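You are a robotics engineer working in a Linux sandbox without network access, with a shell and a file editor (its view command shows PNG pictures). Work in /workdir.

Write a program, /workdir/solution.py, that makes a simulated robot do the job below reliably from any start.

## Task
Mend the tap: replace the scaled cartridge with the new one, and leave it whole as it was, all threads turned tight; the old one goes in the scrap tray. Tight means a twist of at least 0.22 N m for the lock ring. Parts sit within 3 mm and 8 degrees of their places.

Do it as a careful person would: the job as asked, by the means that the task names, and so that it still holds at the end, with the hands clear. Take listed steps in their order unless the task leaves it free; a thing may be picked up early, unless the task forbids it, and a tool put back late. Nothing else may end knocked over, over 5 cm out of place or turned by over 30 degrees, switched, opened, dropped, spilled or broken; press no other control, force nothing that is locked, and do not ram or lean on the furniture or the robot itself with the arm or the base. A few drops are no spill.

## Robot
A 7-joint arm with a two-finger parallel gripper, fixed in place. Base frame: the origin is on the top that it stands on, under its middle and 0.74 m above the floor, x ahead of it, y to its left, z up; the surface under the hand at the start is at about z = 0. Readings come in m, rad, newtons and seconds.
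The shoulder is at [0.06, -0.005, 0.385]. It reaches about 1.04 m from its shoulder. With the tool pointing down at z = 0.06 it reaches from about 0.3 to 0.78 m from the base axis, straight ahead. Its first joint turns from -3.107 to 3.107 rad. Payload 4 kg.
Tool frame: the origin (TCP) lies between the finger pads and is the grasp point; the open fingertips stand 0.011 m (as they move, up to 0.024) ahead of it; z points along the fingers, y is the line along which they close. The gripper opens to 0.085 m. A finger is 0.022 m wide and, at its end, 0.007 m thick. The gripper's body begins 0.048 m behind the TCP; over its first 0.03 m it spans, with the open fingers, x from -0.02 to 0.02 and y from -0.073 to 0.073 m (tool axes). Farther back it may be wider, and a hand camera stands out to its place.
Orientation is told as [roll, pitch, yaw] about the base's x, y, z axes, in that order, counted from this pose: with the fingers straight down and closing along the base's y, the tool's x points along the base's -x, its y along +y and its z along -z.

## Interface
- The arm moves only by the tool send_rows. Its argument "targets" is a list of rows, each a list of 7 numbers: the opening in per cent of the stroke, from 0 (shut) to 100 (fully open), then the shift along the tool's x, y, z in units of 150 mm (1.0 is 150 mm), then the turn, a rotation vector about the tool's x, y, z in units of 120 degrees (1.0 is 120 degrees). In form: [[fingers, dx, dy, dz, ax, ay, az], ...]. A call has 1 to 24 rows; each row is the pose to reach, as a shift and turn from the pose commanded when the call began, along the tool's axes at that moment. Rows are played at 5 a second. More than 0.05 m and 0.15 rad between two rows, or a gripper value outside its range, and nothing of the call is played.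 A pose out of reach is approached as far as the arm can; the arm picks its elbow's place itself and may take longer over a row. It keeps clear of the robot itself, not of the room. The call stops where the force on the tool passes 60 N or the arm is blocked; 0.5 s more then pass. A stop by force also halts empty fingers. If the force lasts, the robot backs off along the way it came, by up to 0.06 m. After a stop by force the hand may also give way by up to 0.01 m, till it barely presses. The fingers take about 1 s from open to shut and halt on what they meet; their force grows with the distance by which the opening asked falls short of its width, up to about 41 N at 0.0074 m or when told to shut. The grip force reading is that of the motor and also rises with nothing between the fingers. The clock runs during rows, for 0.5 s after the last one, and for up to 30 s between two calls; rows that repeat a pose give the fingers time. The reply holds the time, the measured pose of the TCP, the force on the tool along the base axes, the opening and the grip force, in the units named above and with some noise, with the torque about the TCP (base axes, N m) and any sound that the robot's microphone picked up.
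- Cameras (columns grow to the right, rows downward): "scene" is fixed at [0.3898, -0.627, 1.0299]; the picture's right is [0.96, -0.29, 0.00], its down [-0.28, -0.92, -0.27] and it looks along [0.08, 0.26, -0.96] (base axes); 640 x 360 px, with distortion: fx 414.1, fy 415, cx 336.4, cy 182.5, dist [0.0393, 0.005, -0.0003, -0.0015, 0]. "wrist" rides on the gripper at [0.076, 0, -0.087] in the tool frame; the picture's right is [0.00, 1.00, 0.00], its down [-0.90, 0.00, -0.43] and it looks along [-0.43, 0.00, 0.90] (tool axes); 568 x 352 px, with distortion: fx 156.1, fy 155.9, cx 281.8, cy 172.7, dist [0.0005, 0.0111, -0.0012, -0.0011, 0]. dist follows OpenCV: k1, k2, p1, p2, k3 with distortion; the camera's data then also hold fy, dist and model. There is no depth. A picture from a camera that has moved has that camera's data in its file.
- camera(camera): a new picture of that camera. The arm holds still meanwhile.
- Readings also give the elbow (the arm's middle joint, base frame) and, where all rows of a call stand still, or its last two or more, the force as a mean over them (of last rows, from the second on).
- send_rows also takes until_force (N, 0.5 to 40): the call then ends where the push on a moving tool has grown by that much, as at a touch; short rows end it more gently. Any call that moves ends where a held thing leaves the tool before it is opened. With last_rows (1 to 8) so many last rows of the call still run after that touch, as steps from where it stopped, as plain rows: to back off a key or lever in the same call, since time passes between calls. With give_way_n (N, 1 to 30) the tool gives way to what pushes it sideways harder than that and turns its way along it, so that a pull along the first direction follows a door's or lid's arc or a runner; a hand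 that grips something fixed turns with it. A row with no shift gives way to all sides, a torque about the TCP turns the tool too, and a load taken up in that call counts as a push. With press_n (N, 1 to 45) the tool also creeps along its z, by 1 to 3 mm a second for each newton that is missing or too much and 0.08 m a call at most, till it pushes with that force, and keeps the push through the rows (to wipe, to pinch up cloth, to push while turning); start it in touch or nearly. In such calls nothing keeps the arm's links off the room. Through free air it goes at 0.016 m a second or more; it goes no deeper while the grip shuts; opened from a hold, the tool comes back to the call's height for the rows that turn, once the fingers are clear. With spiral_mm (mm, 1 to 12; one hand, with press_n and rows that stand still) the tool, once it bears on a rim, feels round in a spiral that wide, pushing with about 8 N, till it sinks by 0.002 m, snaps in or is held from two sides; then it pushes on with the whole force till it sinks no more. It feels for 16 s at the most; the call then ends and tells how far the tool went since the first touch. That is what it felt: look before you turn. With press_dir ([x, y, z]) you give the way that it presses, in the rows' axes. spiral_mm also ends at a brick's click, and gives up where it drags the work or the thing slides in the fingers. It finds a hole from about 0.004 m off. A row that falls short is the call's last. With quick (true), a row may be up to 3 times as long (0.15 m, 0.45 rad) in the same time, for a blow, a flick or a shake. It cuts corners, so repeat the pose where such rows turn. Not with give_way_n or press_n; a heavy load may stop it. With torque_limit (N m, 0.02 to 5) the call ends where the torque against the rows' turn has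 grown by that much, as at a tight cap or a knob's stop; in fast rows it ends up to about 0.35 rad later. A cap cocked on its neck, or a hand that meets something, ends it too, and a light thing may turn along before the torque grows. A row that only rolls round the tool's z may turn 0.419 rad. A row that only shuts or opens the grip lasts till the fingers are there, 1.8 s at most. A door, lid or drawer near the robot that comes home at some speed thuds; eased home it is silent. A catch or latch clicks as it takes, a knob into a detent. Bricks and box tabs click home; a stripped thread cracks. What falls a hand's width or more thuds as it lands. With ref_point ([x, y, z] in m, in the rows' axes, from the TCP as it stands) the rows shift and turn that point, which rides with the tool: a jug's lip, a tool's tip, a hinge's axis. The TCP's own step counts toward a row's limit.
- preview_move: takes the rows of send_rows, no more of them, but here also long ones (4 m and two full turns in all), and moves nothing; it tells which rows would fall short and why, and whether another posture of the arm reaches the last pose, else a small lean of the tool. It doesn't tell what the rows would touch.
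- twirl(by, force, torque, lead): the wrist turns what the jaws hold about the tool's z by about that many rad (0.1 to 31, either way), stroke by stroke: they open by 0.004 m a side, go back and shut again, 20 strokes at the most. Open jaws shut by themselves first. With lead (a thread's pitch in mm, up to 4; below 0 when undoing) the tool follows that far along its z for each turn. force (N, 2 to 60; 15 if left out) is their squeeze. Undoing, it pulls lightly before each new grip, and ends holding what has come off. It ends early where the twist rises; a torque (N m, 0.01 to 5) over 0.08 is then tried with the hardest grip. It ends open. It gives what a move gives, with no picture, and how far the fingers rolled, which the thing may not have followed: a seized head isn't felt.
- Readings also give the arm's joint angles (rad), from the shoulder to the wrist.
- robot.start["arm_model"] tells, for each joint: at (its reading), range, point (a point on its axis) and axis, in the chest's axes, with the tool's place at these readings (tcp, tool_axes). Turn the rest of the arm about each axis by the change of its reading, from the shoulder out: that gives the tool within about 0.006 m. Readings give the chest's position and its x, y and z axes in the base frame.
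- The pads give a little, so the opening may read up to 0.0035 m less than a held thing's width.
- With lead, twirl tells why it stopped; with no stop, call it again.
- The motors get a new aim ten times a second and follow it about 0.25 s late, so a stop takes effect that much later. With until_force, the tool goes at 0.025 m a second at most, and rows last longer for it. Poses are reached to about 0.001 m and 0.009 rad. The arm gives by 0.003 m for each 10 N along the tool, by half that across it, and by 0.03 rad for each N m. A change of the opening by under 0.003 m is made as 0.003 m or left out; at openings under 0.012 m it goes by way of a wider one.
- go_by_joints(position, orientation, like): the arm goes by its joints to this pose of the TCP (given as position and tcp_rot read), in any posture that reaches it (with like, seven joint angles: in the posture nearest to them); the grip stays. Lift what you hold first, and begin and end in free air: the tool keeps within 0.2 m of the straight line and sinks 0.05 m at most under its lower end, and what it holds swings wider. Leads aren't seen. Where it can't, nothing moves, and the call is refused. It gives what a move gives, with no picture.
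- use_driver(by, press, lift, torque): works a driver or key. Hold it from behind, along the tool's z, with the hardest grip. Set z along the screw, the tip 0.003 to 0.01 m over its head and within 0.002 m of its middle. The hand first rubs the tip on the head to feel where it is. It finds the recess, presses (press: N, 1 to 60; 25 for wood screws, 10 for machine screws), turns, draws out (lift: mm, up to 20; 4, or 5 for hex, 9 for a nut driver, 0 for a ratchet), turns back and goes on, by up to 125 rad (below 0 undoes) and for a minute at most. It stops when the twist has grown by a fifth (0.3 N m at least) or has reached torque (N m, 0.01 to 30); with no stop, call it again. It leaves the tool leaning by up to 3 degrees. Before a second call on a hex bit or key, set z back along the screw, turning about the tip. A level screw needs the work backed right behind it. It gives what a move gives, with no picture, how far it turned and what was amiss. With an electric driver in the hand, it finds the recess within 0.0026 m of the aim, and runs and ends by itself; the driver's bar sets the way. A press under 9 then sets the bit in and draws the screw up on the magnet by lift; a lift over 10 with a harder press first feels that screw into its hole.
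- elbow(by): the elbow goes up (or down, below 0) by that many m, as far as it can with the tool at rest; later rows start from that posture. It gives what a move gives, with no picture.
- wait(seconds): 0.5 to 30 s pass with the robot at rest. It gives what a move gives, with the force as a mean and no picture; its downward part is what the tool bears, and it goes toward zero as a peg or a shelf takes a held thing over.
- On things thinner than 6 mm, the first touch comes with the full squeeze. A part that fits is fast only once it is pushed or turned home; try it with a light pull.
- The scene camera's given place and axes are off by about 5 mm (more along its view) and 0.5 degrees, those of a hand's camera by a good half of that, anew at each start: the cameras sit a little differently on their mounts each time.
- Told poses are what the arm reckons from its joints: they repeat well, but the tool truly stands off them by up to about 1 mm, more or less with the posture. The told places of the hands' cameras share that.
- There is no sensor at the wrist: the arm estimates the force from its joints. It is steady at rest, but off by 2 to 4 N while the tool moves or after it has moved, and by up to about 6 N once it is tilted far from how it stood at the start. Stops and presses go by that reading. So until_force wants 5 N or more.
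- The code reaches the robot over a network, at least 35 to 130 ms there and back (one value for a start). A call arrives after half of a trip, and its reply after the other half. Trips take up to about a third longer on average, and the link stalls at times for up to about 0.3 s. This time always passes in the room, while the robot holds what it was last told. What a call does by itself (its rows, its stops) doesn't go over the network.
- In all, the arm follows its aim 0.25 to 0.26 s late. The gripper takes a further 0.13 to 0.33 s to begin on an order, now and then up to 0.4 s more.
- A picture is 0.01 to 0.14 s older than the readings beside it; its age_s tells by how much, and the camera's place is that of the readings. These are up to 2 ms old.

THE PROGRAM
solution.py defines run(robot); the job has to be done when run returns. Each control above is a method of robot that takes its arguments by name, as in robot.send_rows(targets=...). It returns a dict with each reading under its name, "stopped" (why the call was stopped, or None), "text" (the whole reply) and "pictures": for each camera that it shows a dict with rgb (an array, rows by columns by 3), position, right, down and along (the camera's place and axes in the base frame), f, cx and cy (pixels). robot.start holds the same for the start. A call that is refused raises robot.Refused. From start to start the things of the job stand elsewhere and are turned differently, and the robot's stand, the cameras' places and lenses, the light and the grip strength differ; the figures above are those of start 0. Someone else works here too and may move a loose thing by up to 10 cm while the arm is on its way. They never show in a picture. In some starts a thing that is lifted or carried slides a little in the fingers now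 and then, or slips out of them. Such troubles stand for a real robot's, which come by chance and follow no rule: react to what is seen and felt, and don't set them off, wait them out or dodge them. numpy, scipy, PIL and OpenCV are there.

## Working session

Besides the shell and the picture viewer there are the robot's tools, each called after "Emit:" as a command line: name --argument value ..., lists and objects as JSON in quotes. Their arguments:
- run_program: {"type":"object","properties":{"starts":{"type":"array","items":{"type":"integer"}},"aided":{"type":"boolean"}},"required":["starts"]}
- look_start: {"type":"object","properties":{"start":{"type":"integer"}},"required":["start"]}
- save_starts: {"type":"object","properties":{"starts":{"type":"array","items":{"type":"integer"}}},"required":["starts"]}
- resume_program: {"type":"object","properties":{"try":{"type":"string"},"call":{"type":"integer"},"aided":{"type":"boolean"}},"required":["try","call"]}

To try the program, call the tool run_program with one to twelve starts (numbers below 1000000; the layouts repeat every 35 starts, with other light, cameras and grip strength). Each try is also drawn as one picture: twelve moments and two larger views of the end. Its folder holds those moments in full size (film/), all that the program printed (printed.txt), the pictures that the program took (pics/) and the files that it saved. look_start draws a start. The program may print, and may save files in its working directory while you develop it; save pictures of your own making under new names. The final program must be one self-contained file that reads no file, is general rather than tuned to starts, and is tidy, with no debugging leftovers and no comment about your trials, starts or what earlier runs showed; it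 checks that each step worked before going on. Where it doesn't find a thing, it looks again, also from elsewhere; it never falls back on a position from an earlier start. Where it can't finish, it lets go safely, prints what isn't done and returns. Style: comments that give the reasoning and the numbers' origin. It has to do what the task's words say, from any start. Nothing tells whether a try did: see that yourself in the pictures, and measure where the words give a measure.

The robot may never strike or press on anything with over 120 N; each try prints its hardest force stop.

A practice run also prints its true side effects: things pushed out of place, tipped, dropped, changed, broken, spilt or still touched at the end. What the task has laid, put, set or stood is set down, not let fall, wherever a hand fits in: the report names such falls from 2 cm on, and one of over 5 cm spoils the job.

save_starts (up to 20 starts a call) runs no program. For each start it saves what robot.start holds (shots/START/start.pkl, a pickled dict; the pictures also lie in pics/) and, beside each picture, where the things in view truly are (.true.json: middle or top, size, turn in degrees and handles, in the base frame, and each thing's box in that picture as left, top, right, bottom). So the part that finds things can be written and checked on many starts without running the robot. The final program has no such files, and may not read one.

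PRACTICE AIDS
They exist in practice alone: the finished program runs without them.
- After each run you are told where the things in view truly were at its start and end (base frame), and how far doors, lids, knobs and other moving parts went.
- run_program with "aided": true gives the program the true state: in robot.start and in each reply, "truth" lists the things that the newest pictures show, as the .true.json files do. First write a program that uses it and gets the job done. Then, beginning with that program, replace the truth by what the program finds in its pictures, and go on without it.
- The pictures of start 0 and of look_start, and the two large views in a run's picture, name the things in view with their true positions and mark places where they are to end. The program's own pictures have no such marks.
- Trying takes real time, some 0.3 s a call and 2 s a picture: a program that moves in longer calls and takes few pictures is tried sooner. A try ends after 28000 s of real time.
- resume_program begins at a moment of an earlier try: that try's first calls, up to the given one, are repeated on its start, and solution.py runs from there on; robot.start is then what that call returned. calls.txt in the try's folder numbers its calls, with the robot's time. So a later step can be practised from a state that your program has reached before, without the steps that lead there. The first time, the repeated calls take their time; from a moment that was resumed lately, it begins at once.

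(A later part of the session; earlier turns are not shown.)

Emit:
run_program --starts '[311,312,313,314,315,316,317,318,319,320]' --aided true

```text
start 311: the program ran to its end; ended at 1267 s after 702 calls; force stops 0; side effects: mixer lever on the floor; picture: runs/036_start311/film.png
truly, at the start (base frame, m): mixer tap middle [0.181, -0.303, 0.083], turned 18.0 degrees; cartridge middle [0.489, -0.301, 0.043], turned 103.0 degrees; dome shroud middle [0.21, -0.294, 0.158], turned 18.0 degrees; tap lever middle [0.179, -0.303, 0.188], turned 18.0 degrees; scrap tray top [0.598, -0.285, 0.013], turned 0.0 degrees; mixer tap leaflet middle [0.412, 0.0, 0.133], turned -3.0 degrees; scrap tray middle [0.598, -0.285, 0.023], turned 0.0 degrees
truly, at the end (base frame, m): mixer tap middle [0.181, -0.303, 0.083], turned 18.0 degrees; cartridge middle [0.489, -0.301, 0.043], turned 103.0 degrees; dome shroud middle [0.21, -0.294, 0.158], turned 18.0 degrees; tap lever middle [0.051, -1.155, -0.722], turned -90.0 degrees; scaled cartridge middle [0.21, -0.295, 0.157], turned 18.0 degrees; scrap tray top [0.598, -0.285, 0.013], turned 0.0 degrees; mixer tap kit board middle [0.278, -0.305, 0.005], turned 0.0 degrees
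take the lever off: the lever slipped out of the fingers
take the lever off: the lever is nowhere to be seen
take the lever off: the lever is nowhere to be seen
take the lever off: the lever is nowhere to be seen
take the lever off: the lever is nowhere to be seen
take the lever off: the lever is nowhere to be seen
take the lever off: the lever is nowhere to be seen
take the lever off: the lever is nowhere to be seen
Not done: take the lever off; take the shroud off; take the lock ring off; put the scaled cartridge in the tray; put the new cartridge in; screw the lock ring tight; snap the shroud on; snap the lever on.

start 312: the program ran to its end; ended at 1050 s after 730 calls; force stops 0; side effects: none; picture: runs/036_start312/film.png
truly, at the start (base frame, m): mixer tap middle [0.163, -0.541, 0.083], turned -73.0 degrees; cartridge middle [0.318, -0.669, 0.043], turned -78.0 degrees; dome shroud middle [0.172, -0.569, 0.158], turned -73.0 degrees; tap lever middle [0.163, -0.539, 0.188], turned -73.0 degrees; scrap tray top [0.393, -0.745, 0.013], turned -45.0 degrees; mixer tap kit board middle [0.152, -0.534, 0.005], turned -45.0 degrees; mixer tap leaflet middle [0.446, -0.346, 0.133], turned -52.0 degrees
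truly, at the end (base frame, m): mixer tap middle [0.163, -0.541, 0.083], turned -73.0 degrees; dome shroud middle [0.172, -0.57, 0.158], turned -73.0 degrees; tap lever middle [0.163, -0.539, 0.188], turned -74.0 degrees; scaled cartridge middle [0.396, -0.744, 0.047], turned -60.0 degrees; scrap tray top [0.393, -0.745, 0.013], turned -45.0 degrees; mixer tap kit board middle [0.152, -0.534, 0.005], turned -45.0 degrees; scrap tray middle [0.393, -0.745, 0.023], turned -45.0 degrees; mixer tap leaflet middle [0.446, -0.346, 0.133], turned -52.0 degrees
take the shroud off: the shroud slipped out of the fingers
screw the lock ring tight: the lock ring slipped out of the fingers
The tap is mended, and the scaled cartridge stands in the tray.

start 313: the program ran to its end; ended at 873 s after 558 calls; force stops 0; side effects: none; picture: runs/036_start313/film.png
truly, at the start (base frame, m): mixer tap middle [0.299, -0.382, 0.083], turned -14.0 degrees; cartridge middle [0.481, -0.368, 0.043], turned -100.0 degrees; dome shroud middle [0.328, -0.389, 0.158], turned -14.0 degrees; tap lever middle [0.297, -0.381, 0.188], turned -14.0 degrees; scrap tray top [0.658, -0.464, 0.013], turned 69.0 degrees
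truly, at the end (base frame, m): mixer tap middle [0.299, -0.382, 0.083], turned -14.0 degrees; dome shroud middle [0.328, -0.389, 0.158], turned 87.0 degrees; tap lever middle [0.297, -0.382, 0.188], turned -13.0 degrees; scaled cartridge middle [0.658, -0.461, 0.047], turned 0.0 degrees; scrap tray top [0.658, -0.464, 0.013], turned 69.0 degrees; mixer tap kit board middle [0.39, -0.375, 0.005], turned -2.0 degrees; mixer tap leaflet middle [0.445, -0.025, 0.133], turned -13.0 degrees
take the shroud off: the shroud slipped out of the fingers
take the lock ring off: the lock ring slipped out of the fingers
The tap is mended, and the scaled cartridge stands in the tray.

start 314: the program ran to its end; ended at 997 s after 602 calls; force stops 0; side effects: none; picture: runs/036_start314/film.png
truly, at the start (base frame, m): mixer tap middle [0.083, -0.445, 0.083], turned -44.0 degrees; cartridge middle [0.015, -0.61, 0.043], turned -104.0 degrees; dome shroud middle [0.104, -0.466, 0.158], turned -44.0 degrees; tap lever middle [0.081, -0.443, 0.188], turned -44.0 degrees; scrap tray top [0.081, -0.705, 0.013], turned 38.0 degrees; mixer tap leaflet middle [0.259, -0.263, 0.133], turned -44.0 degrees; mixer tap kit board middle [0.036, -0.47, 0.005], turned -45.0 degrees
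truly, at the end (base frame, m): mixer tap middle [0.083, -0.445, 0.083], turned -44.0 degrees; dome shroud middle [0.104, -0.466, 0.158], turned -45.0 degrees; tap lever middle [0.082, -0.443, 0.188], turned -46.0 degrees; scaled cartridge middle [0.075, -0.707, 0.047], turned -60.0 degrees; scrap tray top [0.081, -0.705, 0.013], turned 38.0 degrees; mixer tap kit board middle [0.036, -0.471, 0.005], turned -45.0 degrees; mixer tap leaflet middle [0.259, -0.263, 0.133], turned -44.0 degrees; scrap tray middle [0.081, -0.705, 0.023], turned 38.0 degrees
take the lever off: the lever slipped out of the fingers
take the lock ring off: the lock ring slipped out of the fingers
The tap is mended, and the scaled cartridge stands in the tray.

start 315: the program ran to its end; ended at 1014 s after 643 calls; force stops 0; side effects: none; picture: runs/036_start315/film.png
truly, at the start (base frame, m): mixer tap middle [0.324, -0.374, 0.083], turned 15.0 degrees; cartridge middle [0.612, -0.478, 0.043], turned 104.0 degrees; dome shroud middle [0.353, -0.366, 0.158], turned 15.0 degrees; tap lever middle [0.322, -0.374, 0.188], turned 15.0 degrees; scrap tray top [0.652, -0.35, 0.013], turned 172.0 degrees
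truly, at the end (base frame, m): mixer tap middle [0.324, -0.374, 0.083], turned 15.0 degrees; dome shroud middle [0.353, -0.366, 0.158], turned 16.0 degrees; tap lever middle [0.322, -0.374, 0.188], turned 13.0 degrees; scaled cartridge middle [0.647, -0.346, 0.047], turned 118.0 degrees; scrap tray top [0.652, -0.35, 0.013], turned 172.0 degrees; mixer tap kit board middle [0.417, -0.372, 0.005], turned 2.0 degrees; scrap tray middle [0.652, -0.35, 0.023], turned 172.0 degrees
put the scaled cartridge in the tray: the scaled cartridge slipped out of the fingers
put the new cartridge in: the new cartridge slipped out of the fingers
The tap is mended, and the scaled cartridge stands in the tray.

start 316: the program ran to its end; ended at 1149 s after 637 calls; force stops 0; side effects: none; picture: runs/036_start316/film.png
truly, at the start (base frame, m): mixer tap middle [0.048, -0.509, 0.083], turned -57.0 degrees; cartridge middle [0.116, -0.725, 0.043], turned 143.0 degrees; dome shroud middle [0.064, -0.534, 0.158], turned -57.0 degrees; tap lever middle [0.047, -0.507, 0.188], turned -57.0 degrees; scrap tray top [0.204, -0.664, 0.013], turned -40.0 degrees
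truly, at the end (base frame, m): mixer tap middle [0.048, -0.509, 0.083], turned -57.0 degrees; cartridge middle [0.116, -0.725, 0.043], turned 143.0 degrees; dome shroud middle [0.064, -0.534, 0.158], turned -57.0 degrees; tap lever middle [0.007, -0.467, 0.072], turned -92.0 degrees; scaled cartridge middle [0.063, -0.535, 0.157], turned -57.0 degrees; scrap tray top [0.204, -0.664, 0.013], turned -40.0 degrees; mixer tap kit board middle [0.035, -0.492, 0.005], turned -46.0 degrees
take the lever off: the lever slipped out of the fingers
take the lever off: the lever is nowhere to be seen
take the lever off: the lever is nowhere to be seen
take the lever off: the lever is nowhere to be seen
take the lever off: the lever slipped out of the fingers
take the lever off: the lever is nowhere to be seen
take the lever off: the lever is nowhere to be seen
take the lever off: the lever is nowhere to be seen
Not done: take the lever off; take the shroud off; take the lock ring off; put the scaled cartridge in the tray; put the new cartridge in; screw the lock ring tight; snap the shroud on; snap the lever on.

start 317: the program ran to its end; ended at 734 s after 431 calls; force stops 0; side effects: none; picture: runs/036_start317/film.png
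truly, at the start (base frame, m): mixer tap middle [0.098, -0.534, 0.083], turned -42.0 degrees; cartridge middle [0.058, -0.691, 0.043], turned -172.0 degrees; dome shroud middle [0.12, -0.554, 0.158], turned -42.0 degrees; tap lever middle [0.097, -0.532, 0.188], turned -42.0 degrees; scrap tray top [0.225, -0.801, 0.013], turned 13.0 degrees; mixer tap kit board middle [0.101, -0.565, 0.005], turned -46.0 degrees
truly, at the end (base frame, m): mixer tap middle [0.098, -0.534, 0.083], turned -42.0 degrees; cartridge middle [0.058, -0.691, 0.043], turned -172.0 degrees; dome shroud middle [0.12, -0.554, 0.158], turned -42.0 degrees; tap lever middle [-0.073, -0.415, 0.024], turned 59.0 degrees; scaled cartridge middle [0.119, -0.555, 0.157], turned -42.0 degrees; scrap tray top [0.225, -0.801, 0.013], turned 13.0 degrees; mixer tap kit board middle [0.101, -0.565, 0.005], turned -46.0 degrees; mixer tap leaflet middle [0.361, -0.324, 0.133], turned -36.0 degrees; wax tin middle [-0.286, -0.025, 0.01], turned -45.0 degrees
take the lever off: the lever slipped out of the fingers
take the lever off: the lever is nowhere to be seen
take the lever off: the lever is nowhere to be seen
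take the lever off: the lever is nowhere to be seen
take the lever off: the lever is nowhere to be seen
lf.inspect(part, part.middle):
           ~~~~~~~~~~~~^^^^^^^^^^^^^^^^^^^
  File "solution.py", line 1335, in inspect
    score, foot, axes = how_it_lies(part, views, near, half, self.bench)
                        ~~~~~~~~~~~^^^^^^^^^^^^^^^^^^^^^^^^^^^^^^^^^^^^^
  File "solution.py", line 1134, in how_it_lies
    scores = np.mean([part.shape.scores(view, near - axes @ middle, axes, shifts, colour) for view in soft], 0)
                      ~~~~~~~~~~~~~~~~~^^^^^^^^^^^^^^^^^^^^^^^^^^^^^^^^^^^^^^^^^^^^^^^^^^
  File "solution.py", line 593, in scores
    grain = view.sweep(view.grain, points[:, 0], shifts)
  File "solution.py", line 353, in sweep
    return cv2.remap(image, x, y, cv2.INTER_LINEAR)
           ~~~~~~~~~^^^^^^^^^^^^^^^^^^^^^^^^^^^^^^^
cv2.error: OpenCV(4.12.0) /io/opencv/modules/imgproc/src/imgwarp.cpp:1703: error: (-215:Assertion failed) !_map1.empty() in function 'remap'

start 318: the program ran to its end; ended at 1030 s after 673 calls; force stops 0; side effects: none; picture: runs/036_start318/film.png
truly, at the start (base frame, m): mixer tap middle [-0.009, -0.493, 0.083], turned -53.0 degrees; cartridge middle [0.146, -0.63, 0.043], turned 35.0 degrees; dome shroud middle [0.009, -0.518, 0.158], turned -53.0 degrees; tap lever middle [-0.01, -0.492, 0.188], turned -53.0 degrees; scrap tray top [0.242, -0.736, 0.013], turned -44.0 degrees; mixer tap leaflet middle [0.177, -0.3, 0.133], turned -42.0 degrees
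truly, at the end (base frame, m): mixer tap middle [-0.009, -0.494, 0.083], turned -53.0 degrees; dome shroud middle [0.009, -0.518, 0.158], turned 107.0 degrees; tap lever middle [-0.011, -0.492, 0.188], turned -53.0 degrees; scaled cartridge middle [0.243, -0.738, 0.047], turned -45.0 degrees; scrap tray top [0.242, -0.736, 0.013], turned -44.0 degrees; mixer tap kit board middle [-0.001, -0.527, 0.005], turned -44.0 degrees; mixer tap leaflet middle [0.177, -0.3, 0.133], turned -42.0 degrees; scrap tray middle [0.242, -0.736, 0.023], turned -44.0 degrees
snap the shroud on: the shroud slipped out of the fingers
snap the shroud on: the shroud slipped out of the fingers
The tap is mended, and the scaled cartridge stands in the tray.

start 319: the program ran to its end; ended at 1212 s after 734 calls; force stops 0; side effects: none; picture: runs/036_start319/film.png
truly, at the start (base frame, m): mixer tap middle [0.073, -0.457, 0.083], turned -35.0 degrees; cartridge middle [0.126, -0.713, 0.043], turned -2.0 degrees; dome shroud middle [0.098, -0.474, 0.158], turned -35.0 degrees; tap lever middle [0.071, -0.456, 0.188], turned -35.0 degrees; scrap tray top [0.337, -0.707, 0.013], turned -46.0 degrees; mixer tap leaflet middle [0.342, -0.306, 0.133], turned -45.0 degrees; mixer tap kit board middle [0.099, -0.492, 0.005], turned -46.0 degrees
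truly, at the end (base frame, m): mixer tap middle [0.073, -0.457, 0.083], turned -35.0 degrees; dome shroud middle [0.098, -0.474, 0.158], turned -31.0 degrees; tap lever middle [0.072, -0.456, 0.188], turned -36.0 degrees; scaled cartridge middle [0.338, -0.708, 0.047], turned -17.0 degrees; scrap tray top [0.337, -0.707, 0.013], turned -46.0 degrees; mixer tap kit board middle [0.099, -0.492, 0.005], turned -46.0 degrees; mixer tap leaflet middle [0.342, -0.306, 0.133], turned -45.0 degrees
take the lever off: the lever slipped out of the fingers
take the lever off: the arm was stopped on its way
take the lock ring off: the lock ring slipped out of the fingers
The tap is mended, and the scaled cartridge stands in the tray.

start 320: the program ran to its end; ended at 873 s after 572 calls; force stops 0; side effects: none; picture: runs/036_start320/film.png
truly, at the start (base frame, m): mixer tap middle [0.085, -0.479, 0.083], turned -53.0 degrees; cartridge middle [0.123, -0.683, 0.043], turned -79.0 degrees; dome shroud middle [0.103, -0.504, 0.158], turned -53.0 degrees; tap lever middle [0.084, -0.478, 0.188], turned -53.0 degrees; scrap tray top [0.315, -0.618, 0.013], turned 21.0 degrees
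truly, at the end (base frame, m): mixer tap middle [0.085, -0.48, 0.083], turned -53.0 degrees; dome shroud middle [0.103, -0.504, 0.158], turned -54.0 degrees; tap lever middle [0.084, -0.478, 0.188], turned -54.0 degrees; scaled cartridge middle [0.318, -0.619, 0.047], turned -31.0 degrees; scrap tray top [0.315, -0.618, 0.013], turned 21.0 degrees; mixer tap kit board middle [0.155, -0.522, 0.005], turned -45.0 degrees; scrap tray middle [0.315, -0.618, 0.023], turned 21.0 degrees; mixer tap leaflet middle [0.351, -0.296, 0.133], turned -38.0 degrees
take the lock ring off: the lock ring slipped out of the fingers
put the scaled cartridge in the tray: the scaled cartridge slipped out of the fingers
The tap is mended, and the scaled cartridge stands in the tray.
```

```bash
cd /workdir && wc -l dev/src/* && cat dev/src/00_head* dev/src/10_arm*
```

```text
    98 dev/src/00_head.py
   162 dev/src/10_arm.py
   101 dev/src/20_view.py
    74 dev/src/21_coarse.py
    62 dev/src/22_edges.py
   227 dev/src/23_shapes.py
   100 dev/src/24_rig.py
   223 dev/src/30_bench.py
   102 dev/src/35_lie.py
   413 dev/src/40_hand.py
   431 dev/src/50_job.py
  1993 total
"""Mend the mixer tap: take off lever, shroud and lock ring, swap the cartridge, build it up again.

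Units are m, rad and N, in the base frame unless said otherwise. The kit's sizes and colours were
measured in calibrated pictures; where its things stand is found anew each time.
"""
from copy import copy
from dataclasses import dataclass, field
from functools import cache, cached_property

import cv2
import numpy as np
from scipy import ndimage
from scipy.optimize import least_squares
from scipy.spatial.transform import Rotation

UP = np.array([0.0, 0.0, 1.0])
FINGERS_DOWN = np.diag([-1.0, 1.0, -1.0])
STROKE = 0.085

BOARD_Z = 0.009
BOARD_HALF = np.array([0.4196, 0.1497])
BOARD_EDGES = [(BOARD_HALF, 0.0083)]
TRAY_HALF = np.array([0.056, 0.066])
TRAY_FLOOR = 0.013

# The tap's own axes start on its column; the spout and the lever's handle point along -x.
PLINTH_X = -0.03
PLINTH_HALF = np.array([0.1198, 0.0848])
PLINTH_TOP = 0.0537
PLINTH_EDGES = [(PLINTH_HALF, BOARD_Z), (PLINTH_HALF, 0.0173), (PLINTH_HALF - 0.010, PLINTH_TOP)]
BORE_FLOOR, BODY_TOP, NECK_TOP = 0.1225, 0.145, 0.1575
DOTS = (-0.008, 0.005)      # the red dot on the lever's hub; the blue one mirrors it in y
HUB_Z = 0.2025              # the hub's top, with the lever on the tap


class Trouble(Exception):
    """A step has not worked and cannot be made good."""


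def wrap(angle):
    """The same angle within -pi..pi."""
    return (angle + np.pi) % (2 * np.pi) - np.pi


def heading(angle):
    return np.array([np.cos(angle), np.sin(angle)])


def direction(vector):
    return np.arctan2(vector[1], vector[0])


def spin(yaw):
    """Rotation about the vertical."""
    return Rotation.from_euler("z", yaw).as_matrix()


def tipped(angle):
    """Rotation about y, which tips z towards x."""
    return Rotation.from_euler("y", angle).as_matrix()


def at(xy, z):
    return np.array([xy[0], xy[1], z], float)


def apart(a, b):
    """Level distance."""
    return np.hypot(a[0] - b[0], a[1] - b[1])


def attitude(yaw, lean=0.0, roll=0.0):
    """Tool axes: fingers down, leaned about the closing line towards the camera's side; `roll` slopes that line.

    The camera then stands on the side opposite to heading(yaw)."""
    return Rotation.from_euler("ZXY", [yaw, roll, lean]).as_matrix() @ FINGERS_DOWN


def yaw_of(R):
    return np.arctan2(-R[0, 1], R[1, 1])


def lean_of(R):
    return np.arctan2(R[2, 0], -R[2, 2])


def roll_of(R):
    return np.arcsin(np.clip(R[2, 1], -1, 1))


def around(count):
    """So many angles, evenly round the circle."""
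    return wrap(np.arange(count) * 2 * np.pi / count)


def finger_lead(opening):
    """How far the fingertips stand ahead of the TCP: 0.011 open, 0.024 shut, on an arc between."""
    return np.sqrt(0.0575 ** 2 - (opening / 2 - 0.0055) ** 2) - 0.033


CARRY_Z = 0.14      # from this height a part in the hand passes over loose ones, wherever they were moved to
TRAVEL_Z = 0.26     # from this one over the tap
SWING_Z = 0.33      # and from this one in a move by the joints, which may sink by 0.05
FAR_LEAN = 0.65     # leaned farther, the hand may pass the forearm's line, where the wrist flips over


class Arm:
    """Moves the tool in base coordinates and keeps the latest readings."""

    ROW_STEP, ROW_TURN = 0.04, 0.13     # just inside a row's limits of 0.05 m and 0.15 rad
    ROWS = 24                           # so a call turns less than half a turn, as its rows must

    def __init__(self, robot):
        self.robot = robot
        self.sounds = []
        self._note(robot.start)
        self.resync()
        self.fingers = 100.0
        # The second joint is as high as the chest, and within 6 mm of the first joint's axis.
        self.shoulder = robot.start["chest position"] + at(robot.start["arm_model"]["point"][0], 0)

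    def _note(self, reply):
        self.reply = reply
        self.p = np.array(reply["position"], float)
        self.R = Rotation.from_euler("xyz", reply["tcp_rot"]).as_matrix() @ FINGERS_DOWN
        self.opening = reply["opening"]
        self.sounds += [line[7:] for line in reply["text"].splitlines() if line.startswith("heard: ")]

    def resync(self):
        """Take the measured pose as the commanded one, which the robot does not tell."""
        self.aim_p, self.aim_R = self.p.copy(), self.R.copy()

    def bearing(self, xy):
        return direction(xy[:2] - self.shoulder[:2])

    def radius(self, xy):
        return apart(xy, self.shoulder)

    def nearest(self, xy):
        """The place nearest to this one that the camera can be brought over."""
        return self.shoulder[:2] + np.clip(self.radius(xy), 0.3, 0.78) * heading(self.bearing(xy))

    def winding(self, p, R):
        """The last joint's angle, roughly, in this pose: 0 with the camera away from the base."""
        return wrap(yaw_of(R) - self.bearing(p) - np.pi)

    def wound(self, xy, winding=0.0, lean=0.0):
        """The tool's axes for this winding at this place."""
        return attitude(self.bearing(xy) + np.pi + winding, lean)

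    def ease(self, p, R):
        """0 in the arm's best posture, less towards its limits and -inf beyond; it adds to room in m.

        The wrist lies 0.31 behind the TCP and gets from 0.27 to 0.715 from the shoulder; the last
        joint has about 2.5 rad to spare each way. The pose must be reached from travelling height too."""
        wrist, top = p - 0.3096 * R[:, 2] - self.shoulder, SWING_Z if lean_of(R) > FAR_LEAN else TRAVEL_Z
        near, far = np.hypot(*wrist[:2]), max(np.linalg.norm(wrist), np.linalg.norm(wrist + (top - p[2]) * UP))
        winding = abs(self.winding(p, R))
        first_joint = self.bearing(p) + wrap(direction(wrist) - self.bearing(p))
        if near < 0.285 or far > 0.708 or winding > 2.5 or lean_of(R) > FAR_LEAN and abs(first_joint) > 2.4:
            return -np.inf
        # Leaned far at such a winding, the arm drops its elbow to spare the wrist.
        low_elbow = lean_of(R) > FAR_LEAN and 0.35 < winding < 1.15
        return -0.03 * low_elbow - 0.002 * winding ** 2 - 0.04 * abs(lean_of(R)) - 0.2 * max(0.35 - near, far - 0.69, 0)

    def play(self, poses, **options):
        """Run through (position, axes) poses; False if a call stopped or fell short."""
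        for first in range(0, len(poses), self.ROWS):
            part = poses[first:first + self.ROWS]
            rows = [[self.fingers, *(self.aim_R.T @ (p - self.aim_p) / 0.15),
                     *(Rotation.from_matrix(self.aim_R.T @ R).as_rotvec() / np.radians(120))] for p, R in part]
            self._note(self.robot.send_rows(targets=np.array(rows, float).tolist(), **options))
            if self.reply["stopped"] or "out of reach" in self.reply["text"]:
                self.resync()
                return False
            self.aim_p, self.aim_R = part[-1]
        return True

    def line(self, p=None, R=None, step=ROW_STEP, turn=ROW_TURN, rest=0, **options):
        """Go straight to a pose, then stand still for `rest` rows."""
        p = self.aim_p if p is None else np.asarray(p, float)
        R = self.aim_R if R is None else R
        twist = Rotation.from_matrix(R @ self.aim_R.T).as_rotvec()
        n = max(1, int(np.ceil(max(np.linalg.norm(p - self.aim_p) / step, np.linalg.norm(twist) / turn))))
        poses = [(self.aim_p + (p - self.aim_p) * s, Rotation.from_rotvec(twist * s).as_matrix() @ self.aim_R)
                 for s in np.arange(1, n + 1) / n]
        return self.play(poses + poses[-1:] * rest, **options)

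    def rise(self, by, **options):
        return self.line(self.aim_p + by * UP, **options)

    def route(self, p0, p1, R):
        """Poses on an arc round the base, turning to R the way that keeps the last joint off its ends."""
        joint = self.reply["joint angles"][6]
        winding = joint + wrap(self.winding(p0, self.R) - joint)
        start = np.array([self.radius(p0), self.bearing(p0), p0[2], winding, lean_of(self.R), roll_of(self.R)])
        change = [self.radius(p1), self.bearing(p1), p1[2], self.winding(p1, R), lean_of(R), roll_of(R)] - start
        length = np.linalg.norm(change[:3] * [1, max(self.radius(p0), self.radius(p1)), 1])
        n = max(1, int(np.ceil(max(length / self.ROW_STEP, abs(change[[1, 3, 4, 5]]).sum() / self.ROW_TURN))))
        return [(at(self.shoulder[:2] + radius * heading(bearing), z), attitude(bearing + np.pi + winding, *slopes))
                for radius, bearing, z, winding, *slopes in start + np.outer(np.arange(1, n + 1) / n, change)]

    @property
    def contorted(self):
        """Whether rows from here could wind the wrist up: leaned far, flipped over, or with the elbow out aside."""
        _, _, swivel, _, twist, bend, _ = self.reply["joint angles"]
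        return lean_of(self.R) > FAR_LEAN or (bend < 0 and abs(twist) > 0.5) or abs(swivel) > 1.3

    def straighten(self):
        """Rise, and go by the joints to the usual posture: half way out, elbow up, wrist bent down."""
        self.line(at(self.p, max(self.p[2], SWING_Z)))
        if self.p[2] < SWING_Z - 0.03:
            return False
        bearing = float(self.bearing(self.p))
        p = at(self.shoulder[:2] + 0.48 * heading(bearing), SWING_Z)
        before = self.reply["joint angles"]  #D
        self._note(self.robot.go_by_joints(position=p.tolist(), orientation=[0.0, 0.0, wrap(bearing + np.pi)],
                                           like=[bearing, 0.5, 0.0, 1.5, 0.0, 1.2, 0.0]))
        say('swing', np.round(before, 1), np.round(self.reply["joint angles"], 1))  #D
        self.resync()
        return not self.reply["stopped"]

    def settle(self, p, R, point=np.zeros(3), within=0.0003, tries=6):
        """Trim the aim till `point` (tool axes) is where the pose (p, R) would have it.

        The joints stick within about 0.5 mm, so only part of the error is added each time."""
        goal = p + R @ point
        for _ in range(tries):
            error = goal - (self.p + self.R @ point)
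            tilt = Rotation.from_matrix(R @ self.R.T).as_rotvec()
            if np.hypot(*error[:2]) < within and abs(error[2]) < 2.5 * within and np.linalg.norm(tilt) < 0.009:
                break
            turned = Rotation.from_rotvec(0.4 * tilt).as_matrix() @ self.aim_R
            self.line(self.aim_p + 0.6 * error + (self.aim_R - turned) @ point, turned)

    def feel(self, depth, force, step=0.001):
        """Go down till the push has grown by `force`; False if nothing was met within `depth`.

        A stop takes 0.25 s to act, in which rows of 1 mm add about 4 N."""
        return not self.rise(-depth, step=step, until_force=force)

    def held_back(self, by):
        """Try a small rise or descent and tell whether the arm gives instead, as it does by 3 mm for 10 N."""
        before = self.p[2]
        self.rise(by, rest=2)
        say('held_back', by, round((self.p[2] - before) * 1000, 1))  #D
        if (self.p[2] - before) / by > 0.6:
            return False
        self.rise(-by)
        return True

    @property
    def twist(self):
        """The torque (N m) against a clockwise turn, as the mean of its reading and of how far the arm gives."""
        lag = Rotation.from_matrix(self.R @ self.aim_R.T).as_rotvec()[2]
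        return (lag / 0.03 + self.reply["moment"][2]) / 2

    def open_to(self, width):
        self.fingers = float(np.clip(100 * width / STROKE, 0, 100))
        self.line(rest=2)
```

```bash
cd /workdir && cat dev/src/35_lie* 
```

```text
def tilts(step):
    """Axes for a part's z pointing every way, about `step` apart."""
    return [spin(towards) @ tipped(tilt) for tilt in np.linspace(0, np.pi, round(np.pi / step) + 1)
            for towards in around(max(1, round(2 * np.pi * np.sin(tilt) / step)))]


def box_grid(half, pitch):
    return np.concatenate([square_grid(half, pitch) + z * UP for z in np.unique(square_grid(half, pitch)[:, 0])])


def likely_places(part, views, earlier, bench):
    """The few places on and round the board where the part may lie, the likeliest first.

    The new cartridge gives itself away by its blue. Chrome only mirrors what lies round it, so the other
    parts are sought where the views differ from earlier ones, taken from the same poses."""
    def levels(view):
        return np.log(sample(cv2.GaussianBlur(view.rgb, (0, 0), 1.0), view.project(places)) + 15)

    grid = np.moveaxis(np.mgrid[-0.54:0.54:0.004, -0.26:0.26:0.004, 0:1], 0, -1)[:, :, 0]
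    places = at(bench.board, 0) + grid @ spin(bench.board[2]).T
    places[..., 2] = bench.ground(places) + 0.014
    blocks, votes, voters = bench.blocks(but=part)[2:], 0, 0
    for view, old in zip(views, earlier):
        # A known thing must not pass for the part, so no place inside or behind one counts.
        clear = view.inside(view.project(places)) & ~view.behind_hand(places)
        for share in np.arange(0, 0.6, 0.04):
            clear[clear] = gaps(places[clear] + share * (view.origin - places[clear]), blocks).min(1) > 0.004
        if part.shape.tint is blue:
            sign = 2 * sample(view.tinted(blue), view.project(places))
        else:       # grain makes up to 0.05 of the difference
            sign = np.clip(abs(levels(view) - levels(old)).max(-1) / 0.15 - 0.4, 0, 1)
        weight = clear / np.sum((view.origin - places) ** 2, -1) * 0.15
        votes, voters = votes + weight * sign, voters + weight
    scores = ndimage.gaussian_filter(votes / (voters + 0.3), 2.5)
    scores *= np.where(on_board(places[..., :2], bench.board, 0.02), 1.0, 0.7)
    peaks = (scores == ndimage.maximum_filter(scores, 13)) & (scores > 0.3)
    say('likely', [(round(float(s), 2), m.round(3).tolist()) for s, m in sorted(zip(scores[peaks], places[peaks]), key=lambda x: -x[0])[:4]])  #D
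    far = 0 if part.foot is None else np.linalg.norm(places[peaks][:, :2] - part.foot[:2], axis=1)
    return places[peaks][np.argsort(far - scores[peaks])][:6] + 0.008 * UP


def how_it_lies(part, views, near, half, bench):
    """The pose that suits the views best, with the part's middle within `half` of a place: (score, foot, axes).

    The part must touch something and sink into nothing, which also keeps the tap itself from passing for it."""
    def sunk(feet, axes, hull):
        return gaps(feet[..., None, :] + hull @ axes.T, blocks).min((-2, -1)) < -0.005

    def best(poses, count, alike=0.0):
        """So many of the best, without those that lie like a better one to within this angle."""
        kept = []
        for pose in sorted(poses, key=lambda pose: -pose[0]):
            if len(kept) < count and all(np.linalg.norm(pose[1] + pose[2] @ middle - foot - axes @ middle) >= 0.02 * alike
                                         or pose[2][:, 2] @ axes[:, 2] <= np.cos(alike) for _, foot, axes in kept):
                kept.append(pose)
        return kept

    def nudged(shape, views, foot, axes, size):
        """The best pose one step of this size (rad) away, with the shifts that such a turn gives the rim."""
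        turns = [(0, 0, 0)] + [(*heading(angle), 0) for angle in around(6)] + [UP, -UP] * bool(shape.lines)
        tries = [axes @ Rotation.from_rotvec(size * np.array(turn)).as_matrix() for turn in turns]
        shifts = box_grid(0.03 * size, 0.015 * size)
        return best([(*shape.search(views, foot + (axes - R) @ middle, R, shifts, colour), R) for R in tries], 1)[0]

    def fitted(shape, foot, axes):
        _, foot, axes = nudged(shape, views, foot, axes, 0.06)
        foot, axes, share = shape.fit(views, foot, axes, [0.002] * 3 + [0.06, 0.06, 0.06 if shape.lines else 1e-4], axes, middle[2])
        return (shape.search(views, foot, axes, np.zeros((1, 3)), colour)[0] + share) / 2 - doubt(foot, axes), foot, axes

    def doubt(foot, axes):
        """Against a pose: that it leans with only level ground to bear it, or that chrome would look like brass."""
        leaning = min(abs(axes[2, 2]), np.sqrt(max(1 - axes[2, 2] ** 2, 0))) > 0.15 and not part.handle
        propped = gaps(foot + part.hull @ axes.T, blocks).min(0)[2:].min() < 0.005 or np.ptp(bench.ground(foot + part.hull @ axes.T)) > 0
        pixels = [view.project(foot + part.shape.inner @ axes.T)[None] for view in views]
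        golden = np.mean([sample(view.tinted(brass), spots) for view, spots in zip(views, pixels)])
        return 0.1 * (leaning and not propped) + 0.25 * golden * (part.shape.tint is chrome)

    colour, blocks = part.shape.trust, bench.blocks(but=part)
    middle, shifts = part.height / 2 * UP, box_grid(half, 0.004)
    clear = gaps(near + shifts, blocks).min(1)
    hollow = part.shape.drums[0][0]
    shifts = shifts[(clear > -0.004 - hollow) & (clear < np.hypot(part.radius, middle[2]) + 0.005)]
    soft, poses = [view.softened(near, 0.001) for view in views], []
    for axes in tilts(0.26):
        scores = np.mean([part.shape.scores(view, near - axes @ middle, axes, shifts, colour) for view in soft], 0)
        top = np.argsort(-scores)[:40]
        feet = near - axes @ middle + shifts[top]
        poses += [(scores[top[i]], feet[i], axes) for i in np.flatnonzero(~sunk(feet, axes, part.body))[:12]]
    _DBG[:] = [best(poses, 100, 0.4)]  #D
    poses = [nudged(part.shape, views, foot, axes, 0.13) for _, foot, axes in best(poses, 30, 0.4)]
    poses = [fitted(part.shape, foot, axes) for _, foot, axes in best(poses, 8, 0.15)]
    for i, (hub, foot, axes) in enumerate(poses if part.handle else []):
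        turns = np.array([turn for turn in around(180) if not sunk(foot, axes @ spin(turn), part.hull)] or [0.0])
        scores = handle_scores(views, foot, axes, turns) + dot_scores(views, foot, axes, turns)
        whole, foot, axes = fitted(WHOLE_LEVER, foot, axes @ spin(crest(turns, scores)[1]))
        poses[i] = (hub + whole) / 2, foot, axes    # the handle alone would fit any straight edge
    poses = [pose for pose in poses if not sunk(*pose[1:], part.hull)]
    _DBG.extend(poses)  #D
    return best(poses + [(0.0, near, np.eye(3))], 1)[0]
_DBG = []  #D
```

```bash
cd /workdir && cat dev/src/30_bench* 
```

```text
def drum(origin, axes, bore, r, bottom, top):
    """A round solid or tube, between two heights on its z."""
    return np.r_[origin, np.ravel(axes), 0, 0, bore or -1, r, bottom, top]


def box(origin, axes, half, bottom, top):
    return np.r_[origin, np.ravel(axes), half, -9, 0, bottom, top]


def gaps(points, blocks):
    """How far each point lies outside each of these drums and boxes, as [..., block]; below 0 inside it."""
    def outside(a, b):
        return np.hypot(np.maximum(a, 0), np.maximum(b, 0)) + np.minimum(np.maximum(a, b), 0)

    origins, axes = blocks[:, :3], blocks[:, 3:12].reshape(-1, 3, 3)
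    x, y, z = (points @ axes[..., i].T - np.sum(origins * axes[..., i], 1) for i in range(3))
    length, width, bore, r, bottom, top = blocks[:, 12:].T
    off = outside(abs(x) - length, abs(y) - width)
    return outside(np.maximum(off - r, bore - off), np.maximum(bottom - z, z - top))


def room(p, R, balls, blocks):
    """The gap to each block from these balls (x, y, z in the tool's axes, radius), with the tool in this pose."""
    return np.min(gaps(p + balls[:, :3] @ R.T, blocks) - balls[:, 3:], 0)


LEANS = (-0.52, 1.2)    # leaned farther either way, the camera or the palm meets the board
ON_SIDE = 1.6           # a little past level: rocking down from the open end, a top-heavy part would fall over
SINK = 0.016            # a part that is let go may settle by this much


def hand_balls(opening, hold=None):
    """The hand and its load as balls, from the gripper's told sizes and a 9 cm wide camera."""
    inner, tip = opening / 2, finger_lead(opening)
    balls = [(0, 0, z, 0.047) for z in np.arange(-0.118, -0.33, -0.04)]
    balls += [(0.072, y, -0.103, 0.027) for y in (-0.025, 0, 0.025)] + [(0.055, 0, -0.14, 0.04)]
    for side in (-1, 1):
        balls += [(x, side * (inner + 0.004), tip - back, 0.004) for x in (-0.0075, 0, 0.0075) for back in (0.003, 0.013, 0.023)]
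        balls += [(0, side * (inner + 0.012), tip - 0.037, 0.014), (0, side * (inner + 0.019), tip - 0.056, 0.02),
                  (0, side * 0.052, -0.067, 0.023), (0, side * 0.018, -0.069, 0.023)]
    return np.array(balls + ([(*point, 0.0) for point in hold.hull] if hold else []), float)


@dataclass(eq=False)
class Part:
    """One of the tap's parts. Heights on the tap are those of its foot."""
    name: str
    shape: Shape
    radius: float
    height: float
    width: float                # the opening that reads when it is gripped
    tips: float                 # how far over its foot the fingertips grip it
    sides: int                  # in how many directions it can be gripped
    entry: float                # from here down it is a close fit on the tap
    seat: float                 # here it is home
    proud: float = 0.0          # by this much it rests higher till it is snapped or screwed home
    pointer: object = None      # finds its yaw, unless it is round
    handle: float = 0.0         # length of its handle along -x
    foot: np.ndarray = None     # where it is believed to be; None while it is in the hand
    axes: np.ndarray = field(default_factory=lambda: np.eye(3))
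    on_tap: bool = True

    @property
    def yaw(self):
        return direction(self.axes[:, 0])

    @property
    def middle(self):
        return self.foot + self.height / 2 * self.axes[:, 2]

    @property
    def wide(self):
        """An opening that passes it with 12 mm to spare on each side."""
        return 2 * self.radius + 0.024

    @property
    def rests(self):
        """Whether it lies on the tap as deep as it goes by its own weight, or deeper."""
        return self.on_tap and self.foot[2] < self.seat + self.proud + 0.003

    @cached_property
    def body(self):
        """Points on the rims of its drums and inside their walls, in its own axes."""
        rims = {(r, z) for *radii, bottom, top in self.shape.drums for r in radii if r for z in (bottom, top)}
        rims |= {((bore + r) / 2, (bottom + top) / 2) for bore, r, bottom, top in self.shape.drums}
        return np.concatenate([round_points(r, z, spacing=0.015)[0][:, 0] for r, z in sorted(rims)])

    @cached_property
    def hull(self):
        """These and points on its handle."""
        return np.concatenate([self.body] + [line_points(*line, 0.015)[0][:, 0] for line in HANDLE if self.handle])

    def level(self):
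        """Take its axis to be plumb, whichever end is up."""
        middle, sense = self.middle, np.sign(self.axes[2, 2])
        self.axes = spin(self.yaw) * [1, sense, sense]
        self.foot = middle - self.height / 2 * self.axes[:, 2]

    def blocks(self):
        blocks = [drum(self.foot, self.axes, 0, r, 0, top) for _, r, _, top in self.shape.drums]
        if self.handle:
            half = self.handle / 2
            blocks.append(box(self.foot - half * self.axes[:, 0], self.axes, (half, 0.0075), 0.022, self.height))
        return blocks

    def grips(self):
        """Ways to grip it as it lies, across a drum or from end to end: (TCP, tool axes, width)."""
        level = direction(UP @ self.axes)       # this twist has the fingers close along a level line
        across = [(2 * r, z) for _, r, bottom, top in self.shape.drums if top - bottom > 0.012
                  for z in np.linspace(bottom + 0.002, top - 0.002, 4)]
        ways = [(attitude(level + twist, lean), across) for twist in around(16) for lean in around(48)]
        ways += [(spin(twist) @ tipped(np.pi / 2) @ attitude(side), [(self.height, self.height / 2)])
                 for twist in around(48) for side in (-np.pi / 2, np.pi / 2)]
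        for turn, places in ways:
            R = self.axes @ turn
            if R[2, 2] < 0 and abs(R[2, 1]) < 0.45 and LEANS[0] < lean_of(R) < LEANS[1]:
                for width, z in places:
                    yield self.foot + z * self.axes[:, 2] - (finger_lead(width) - 0.008) * R[:, 2], R, width

    def grasp(self, foot, R):
        """The TCP for a grip with these tool axes: the pads meet the part's axis 8 mm from their tips,
        and the lower corner of a leaning finger, 11 mm off its middle, is at the height `tips`."""
        lean = abs(lean_of(R))
        pads = foot + UP * (self.tips + 0.011 * np.sin(lean) + 0.008 * np.cos(lean))
        return pads - (finger_lead(self.width) - 0.008) * R[:, 2]


@dataclass
class Hold:
    """A part in the fingers: its foot and its axes in the tool's, and the opening that reads."""
    part: Part
    foot: np.ndarray
    axes: np.ndarray
    width: float

    def pose(self, foot, yaw):
        """The tool's pose that has the part upright at this place and yaw."""
        R = spin(yaw) @ self.axes.T
        return foot - R @ self.foot, R

    @property
    def hull(self):
        return self.foot + self.part.hull @ self.axes.T

    def setting(self):
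        """How best to set the part down: (merit in m, the tool's lean, the TCP's height, how far the part sinks then).

        If the hand cannot lean far enough to stand it up, on its side is halfway there. It rights itself
        from 0.6 of the tilt at which it would topple."""
        part, balls, options = self.part, hand_balls(self.width, self), []
        upright = np.arctan2(self.axes[0, 2], -self.axes[2, 2])
        for lean in np.clip(wrap(upright + np.array([0, ON_SIDE, -ON_SIDE, np.pi, -upright])), *LEANS):
            up = attitude(0.0, lean)[2]
            tilt = np.arccos(np.clip(up @ self.axes[:, 2], -1, 1))
            height = np.max(balls[:, 3] - balls[:, :3] @ up)
            middle = height + up @ (self.foot + part.height / 2 * self.axes[:, 2])
            handle = abs(up @ self.axes[:, 0]) if part.handle else 0.0
            if tilt < 0.6 * np.arctan2(part.radius - part.handle / 6, part.height / 2):
                merit, sink = 0.3 - 0.1 * tilt, middle - part.height / 2
            elif abs(tilt - ON_SIDE) < 0.02:
                merit, sink = 0.15 - 0.08 * handle, middle - part.radius
            else:
                merit, sink = (0.0 if tilt > 2.9 else -0.1 * tilt), middle - min(part.height / 2, part.radius)
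            options.append((merit - 0.02 * abs(lean) - 1.5 * sink - 0.4 * (sink > SINK), lean, height, sink))
        return max(options)


class Bench:
    """What stands where; the board, the tap and the tray as (x, y, yaw)."""

    def __init__(self, parts):
        self.parts = parts
        self.board = self.tap = self.tray = None

    def spot(self, along, across):
        return self.board[:2] + spin(self.board[2])[:2, :2] @ [along, across]

    def blocks(self, but=None):
        """All that is solid on the bench, but for one part; the table and the board come first."""
        middle, level = at(self.board, 0), spin(self.board[2])
        axis, R = at(self.tap, 0), spin(self.tap[2])
        blocks = [box(middle, level, (2, 2), -1, 0), box(middle, level, BOARD_HALF, -1, BOARD_Z)]
        blocks += [box(axis + PLINTH_X * R[:, 0], R, half, 0, top) for half, top in PLINTH_EDGES[1:]]
        blocks += [drum(axis, R, 0, 0.025, 0, BORE_FLOOR), drum(axis, R, 0.0178, 0.025, 0, BODY_TOP),
                   drum(axis, R, 0.0178, 0.0206, 0, NECK_TOP)]
        # The spout rises from the column at 17 degrees, and its end turns down.
        blocks += [drum(axis + R @ [-0.025, 0, 0.099], R @ tipped(-1.27), 0, 0.011, 0, 0.12),
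                   drum(axis - 0.137 * R[:, 0], R, 0, 0.012, 0.1, 0.142)]
        if self.tray is not None:
            for side in range(4):
                wall = spin(self.tray[2] + side * np.pi / 2)
                blocks.append(box(at(self.tray, 0) + (TRAY_HALF[side % 2] - 0.003) * wall[:, 0], wall,
                                  (0.003, TRAY_HALF[1 - side % 2]), 0, 0.037))
        for part in self.parts:
            if part is not but and part.foot is not None:
                blocks += part.blocks()
        return np.array(blocks)

    def leaflets(self):
        """Where they may stand: 0.265 high, on the robot's side, leaning away from 0.19 off the board's middle line."""
        middle, level = at(self.board, 0), spin(self.board[2])
        side = level @ spin(np.copysign(np.pi / 2, -middle @ level[:, 1]))
        return box(middle + 0.295 * side[:, 0], side @ tipped(0.29), (0.1, 0.45), -0.1, 0.25)[None]

    def obstacles(self, but=None):
        return np.r_[self.blocks(but), self.leaflets()]

    def ground(self, places):
        """The height of what a loose part would stand on at these places."""
        tap = (places[..., :2] - self.tap[:2]) @ spin(self.tap[2])[:2, :2] - [PLINTH_X, 0]
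        z = np.where(on_board(places[..., :2], self.board), BOARD_Z, 0.0)
        z = np.where(np.all(abs(tap) < PLINTH_HALF - 0.01, -1), PLINTH_TOP, z)
        if self.tray is not None:
            z = np.where(np.linalg.norm(places[..., :2] - self.tray[:2], axis=-1) < TRAY_HALF[0], TRAY_FLOOR, z)
        return z

    def in_tray(self, part):
        return apart(part.middle, self.tray) < TRAY_HALF[0] - part.radius and part.middle[2] < TRAY_FLOOR + 0.04

    def tap_top(self, but=None):
        return max([NECK_TOP] + [part.foot[2] + part.height for part in self.parts if part.on_tap and part is not but])
```

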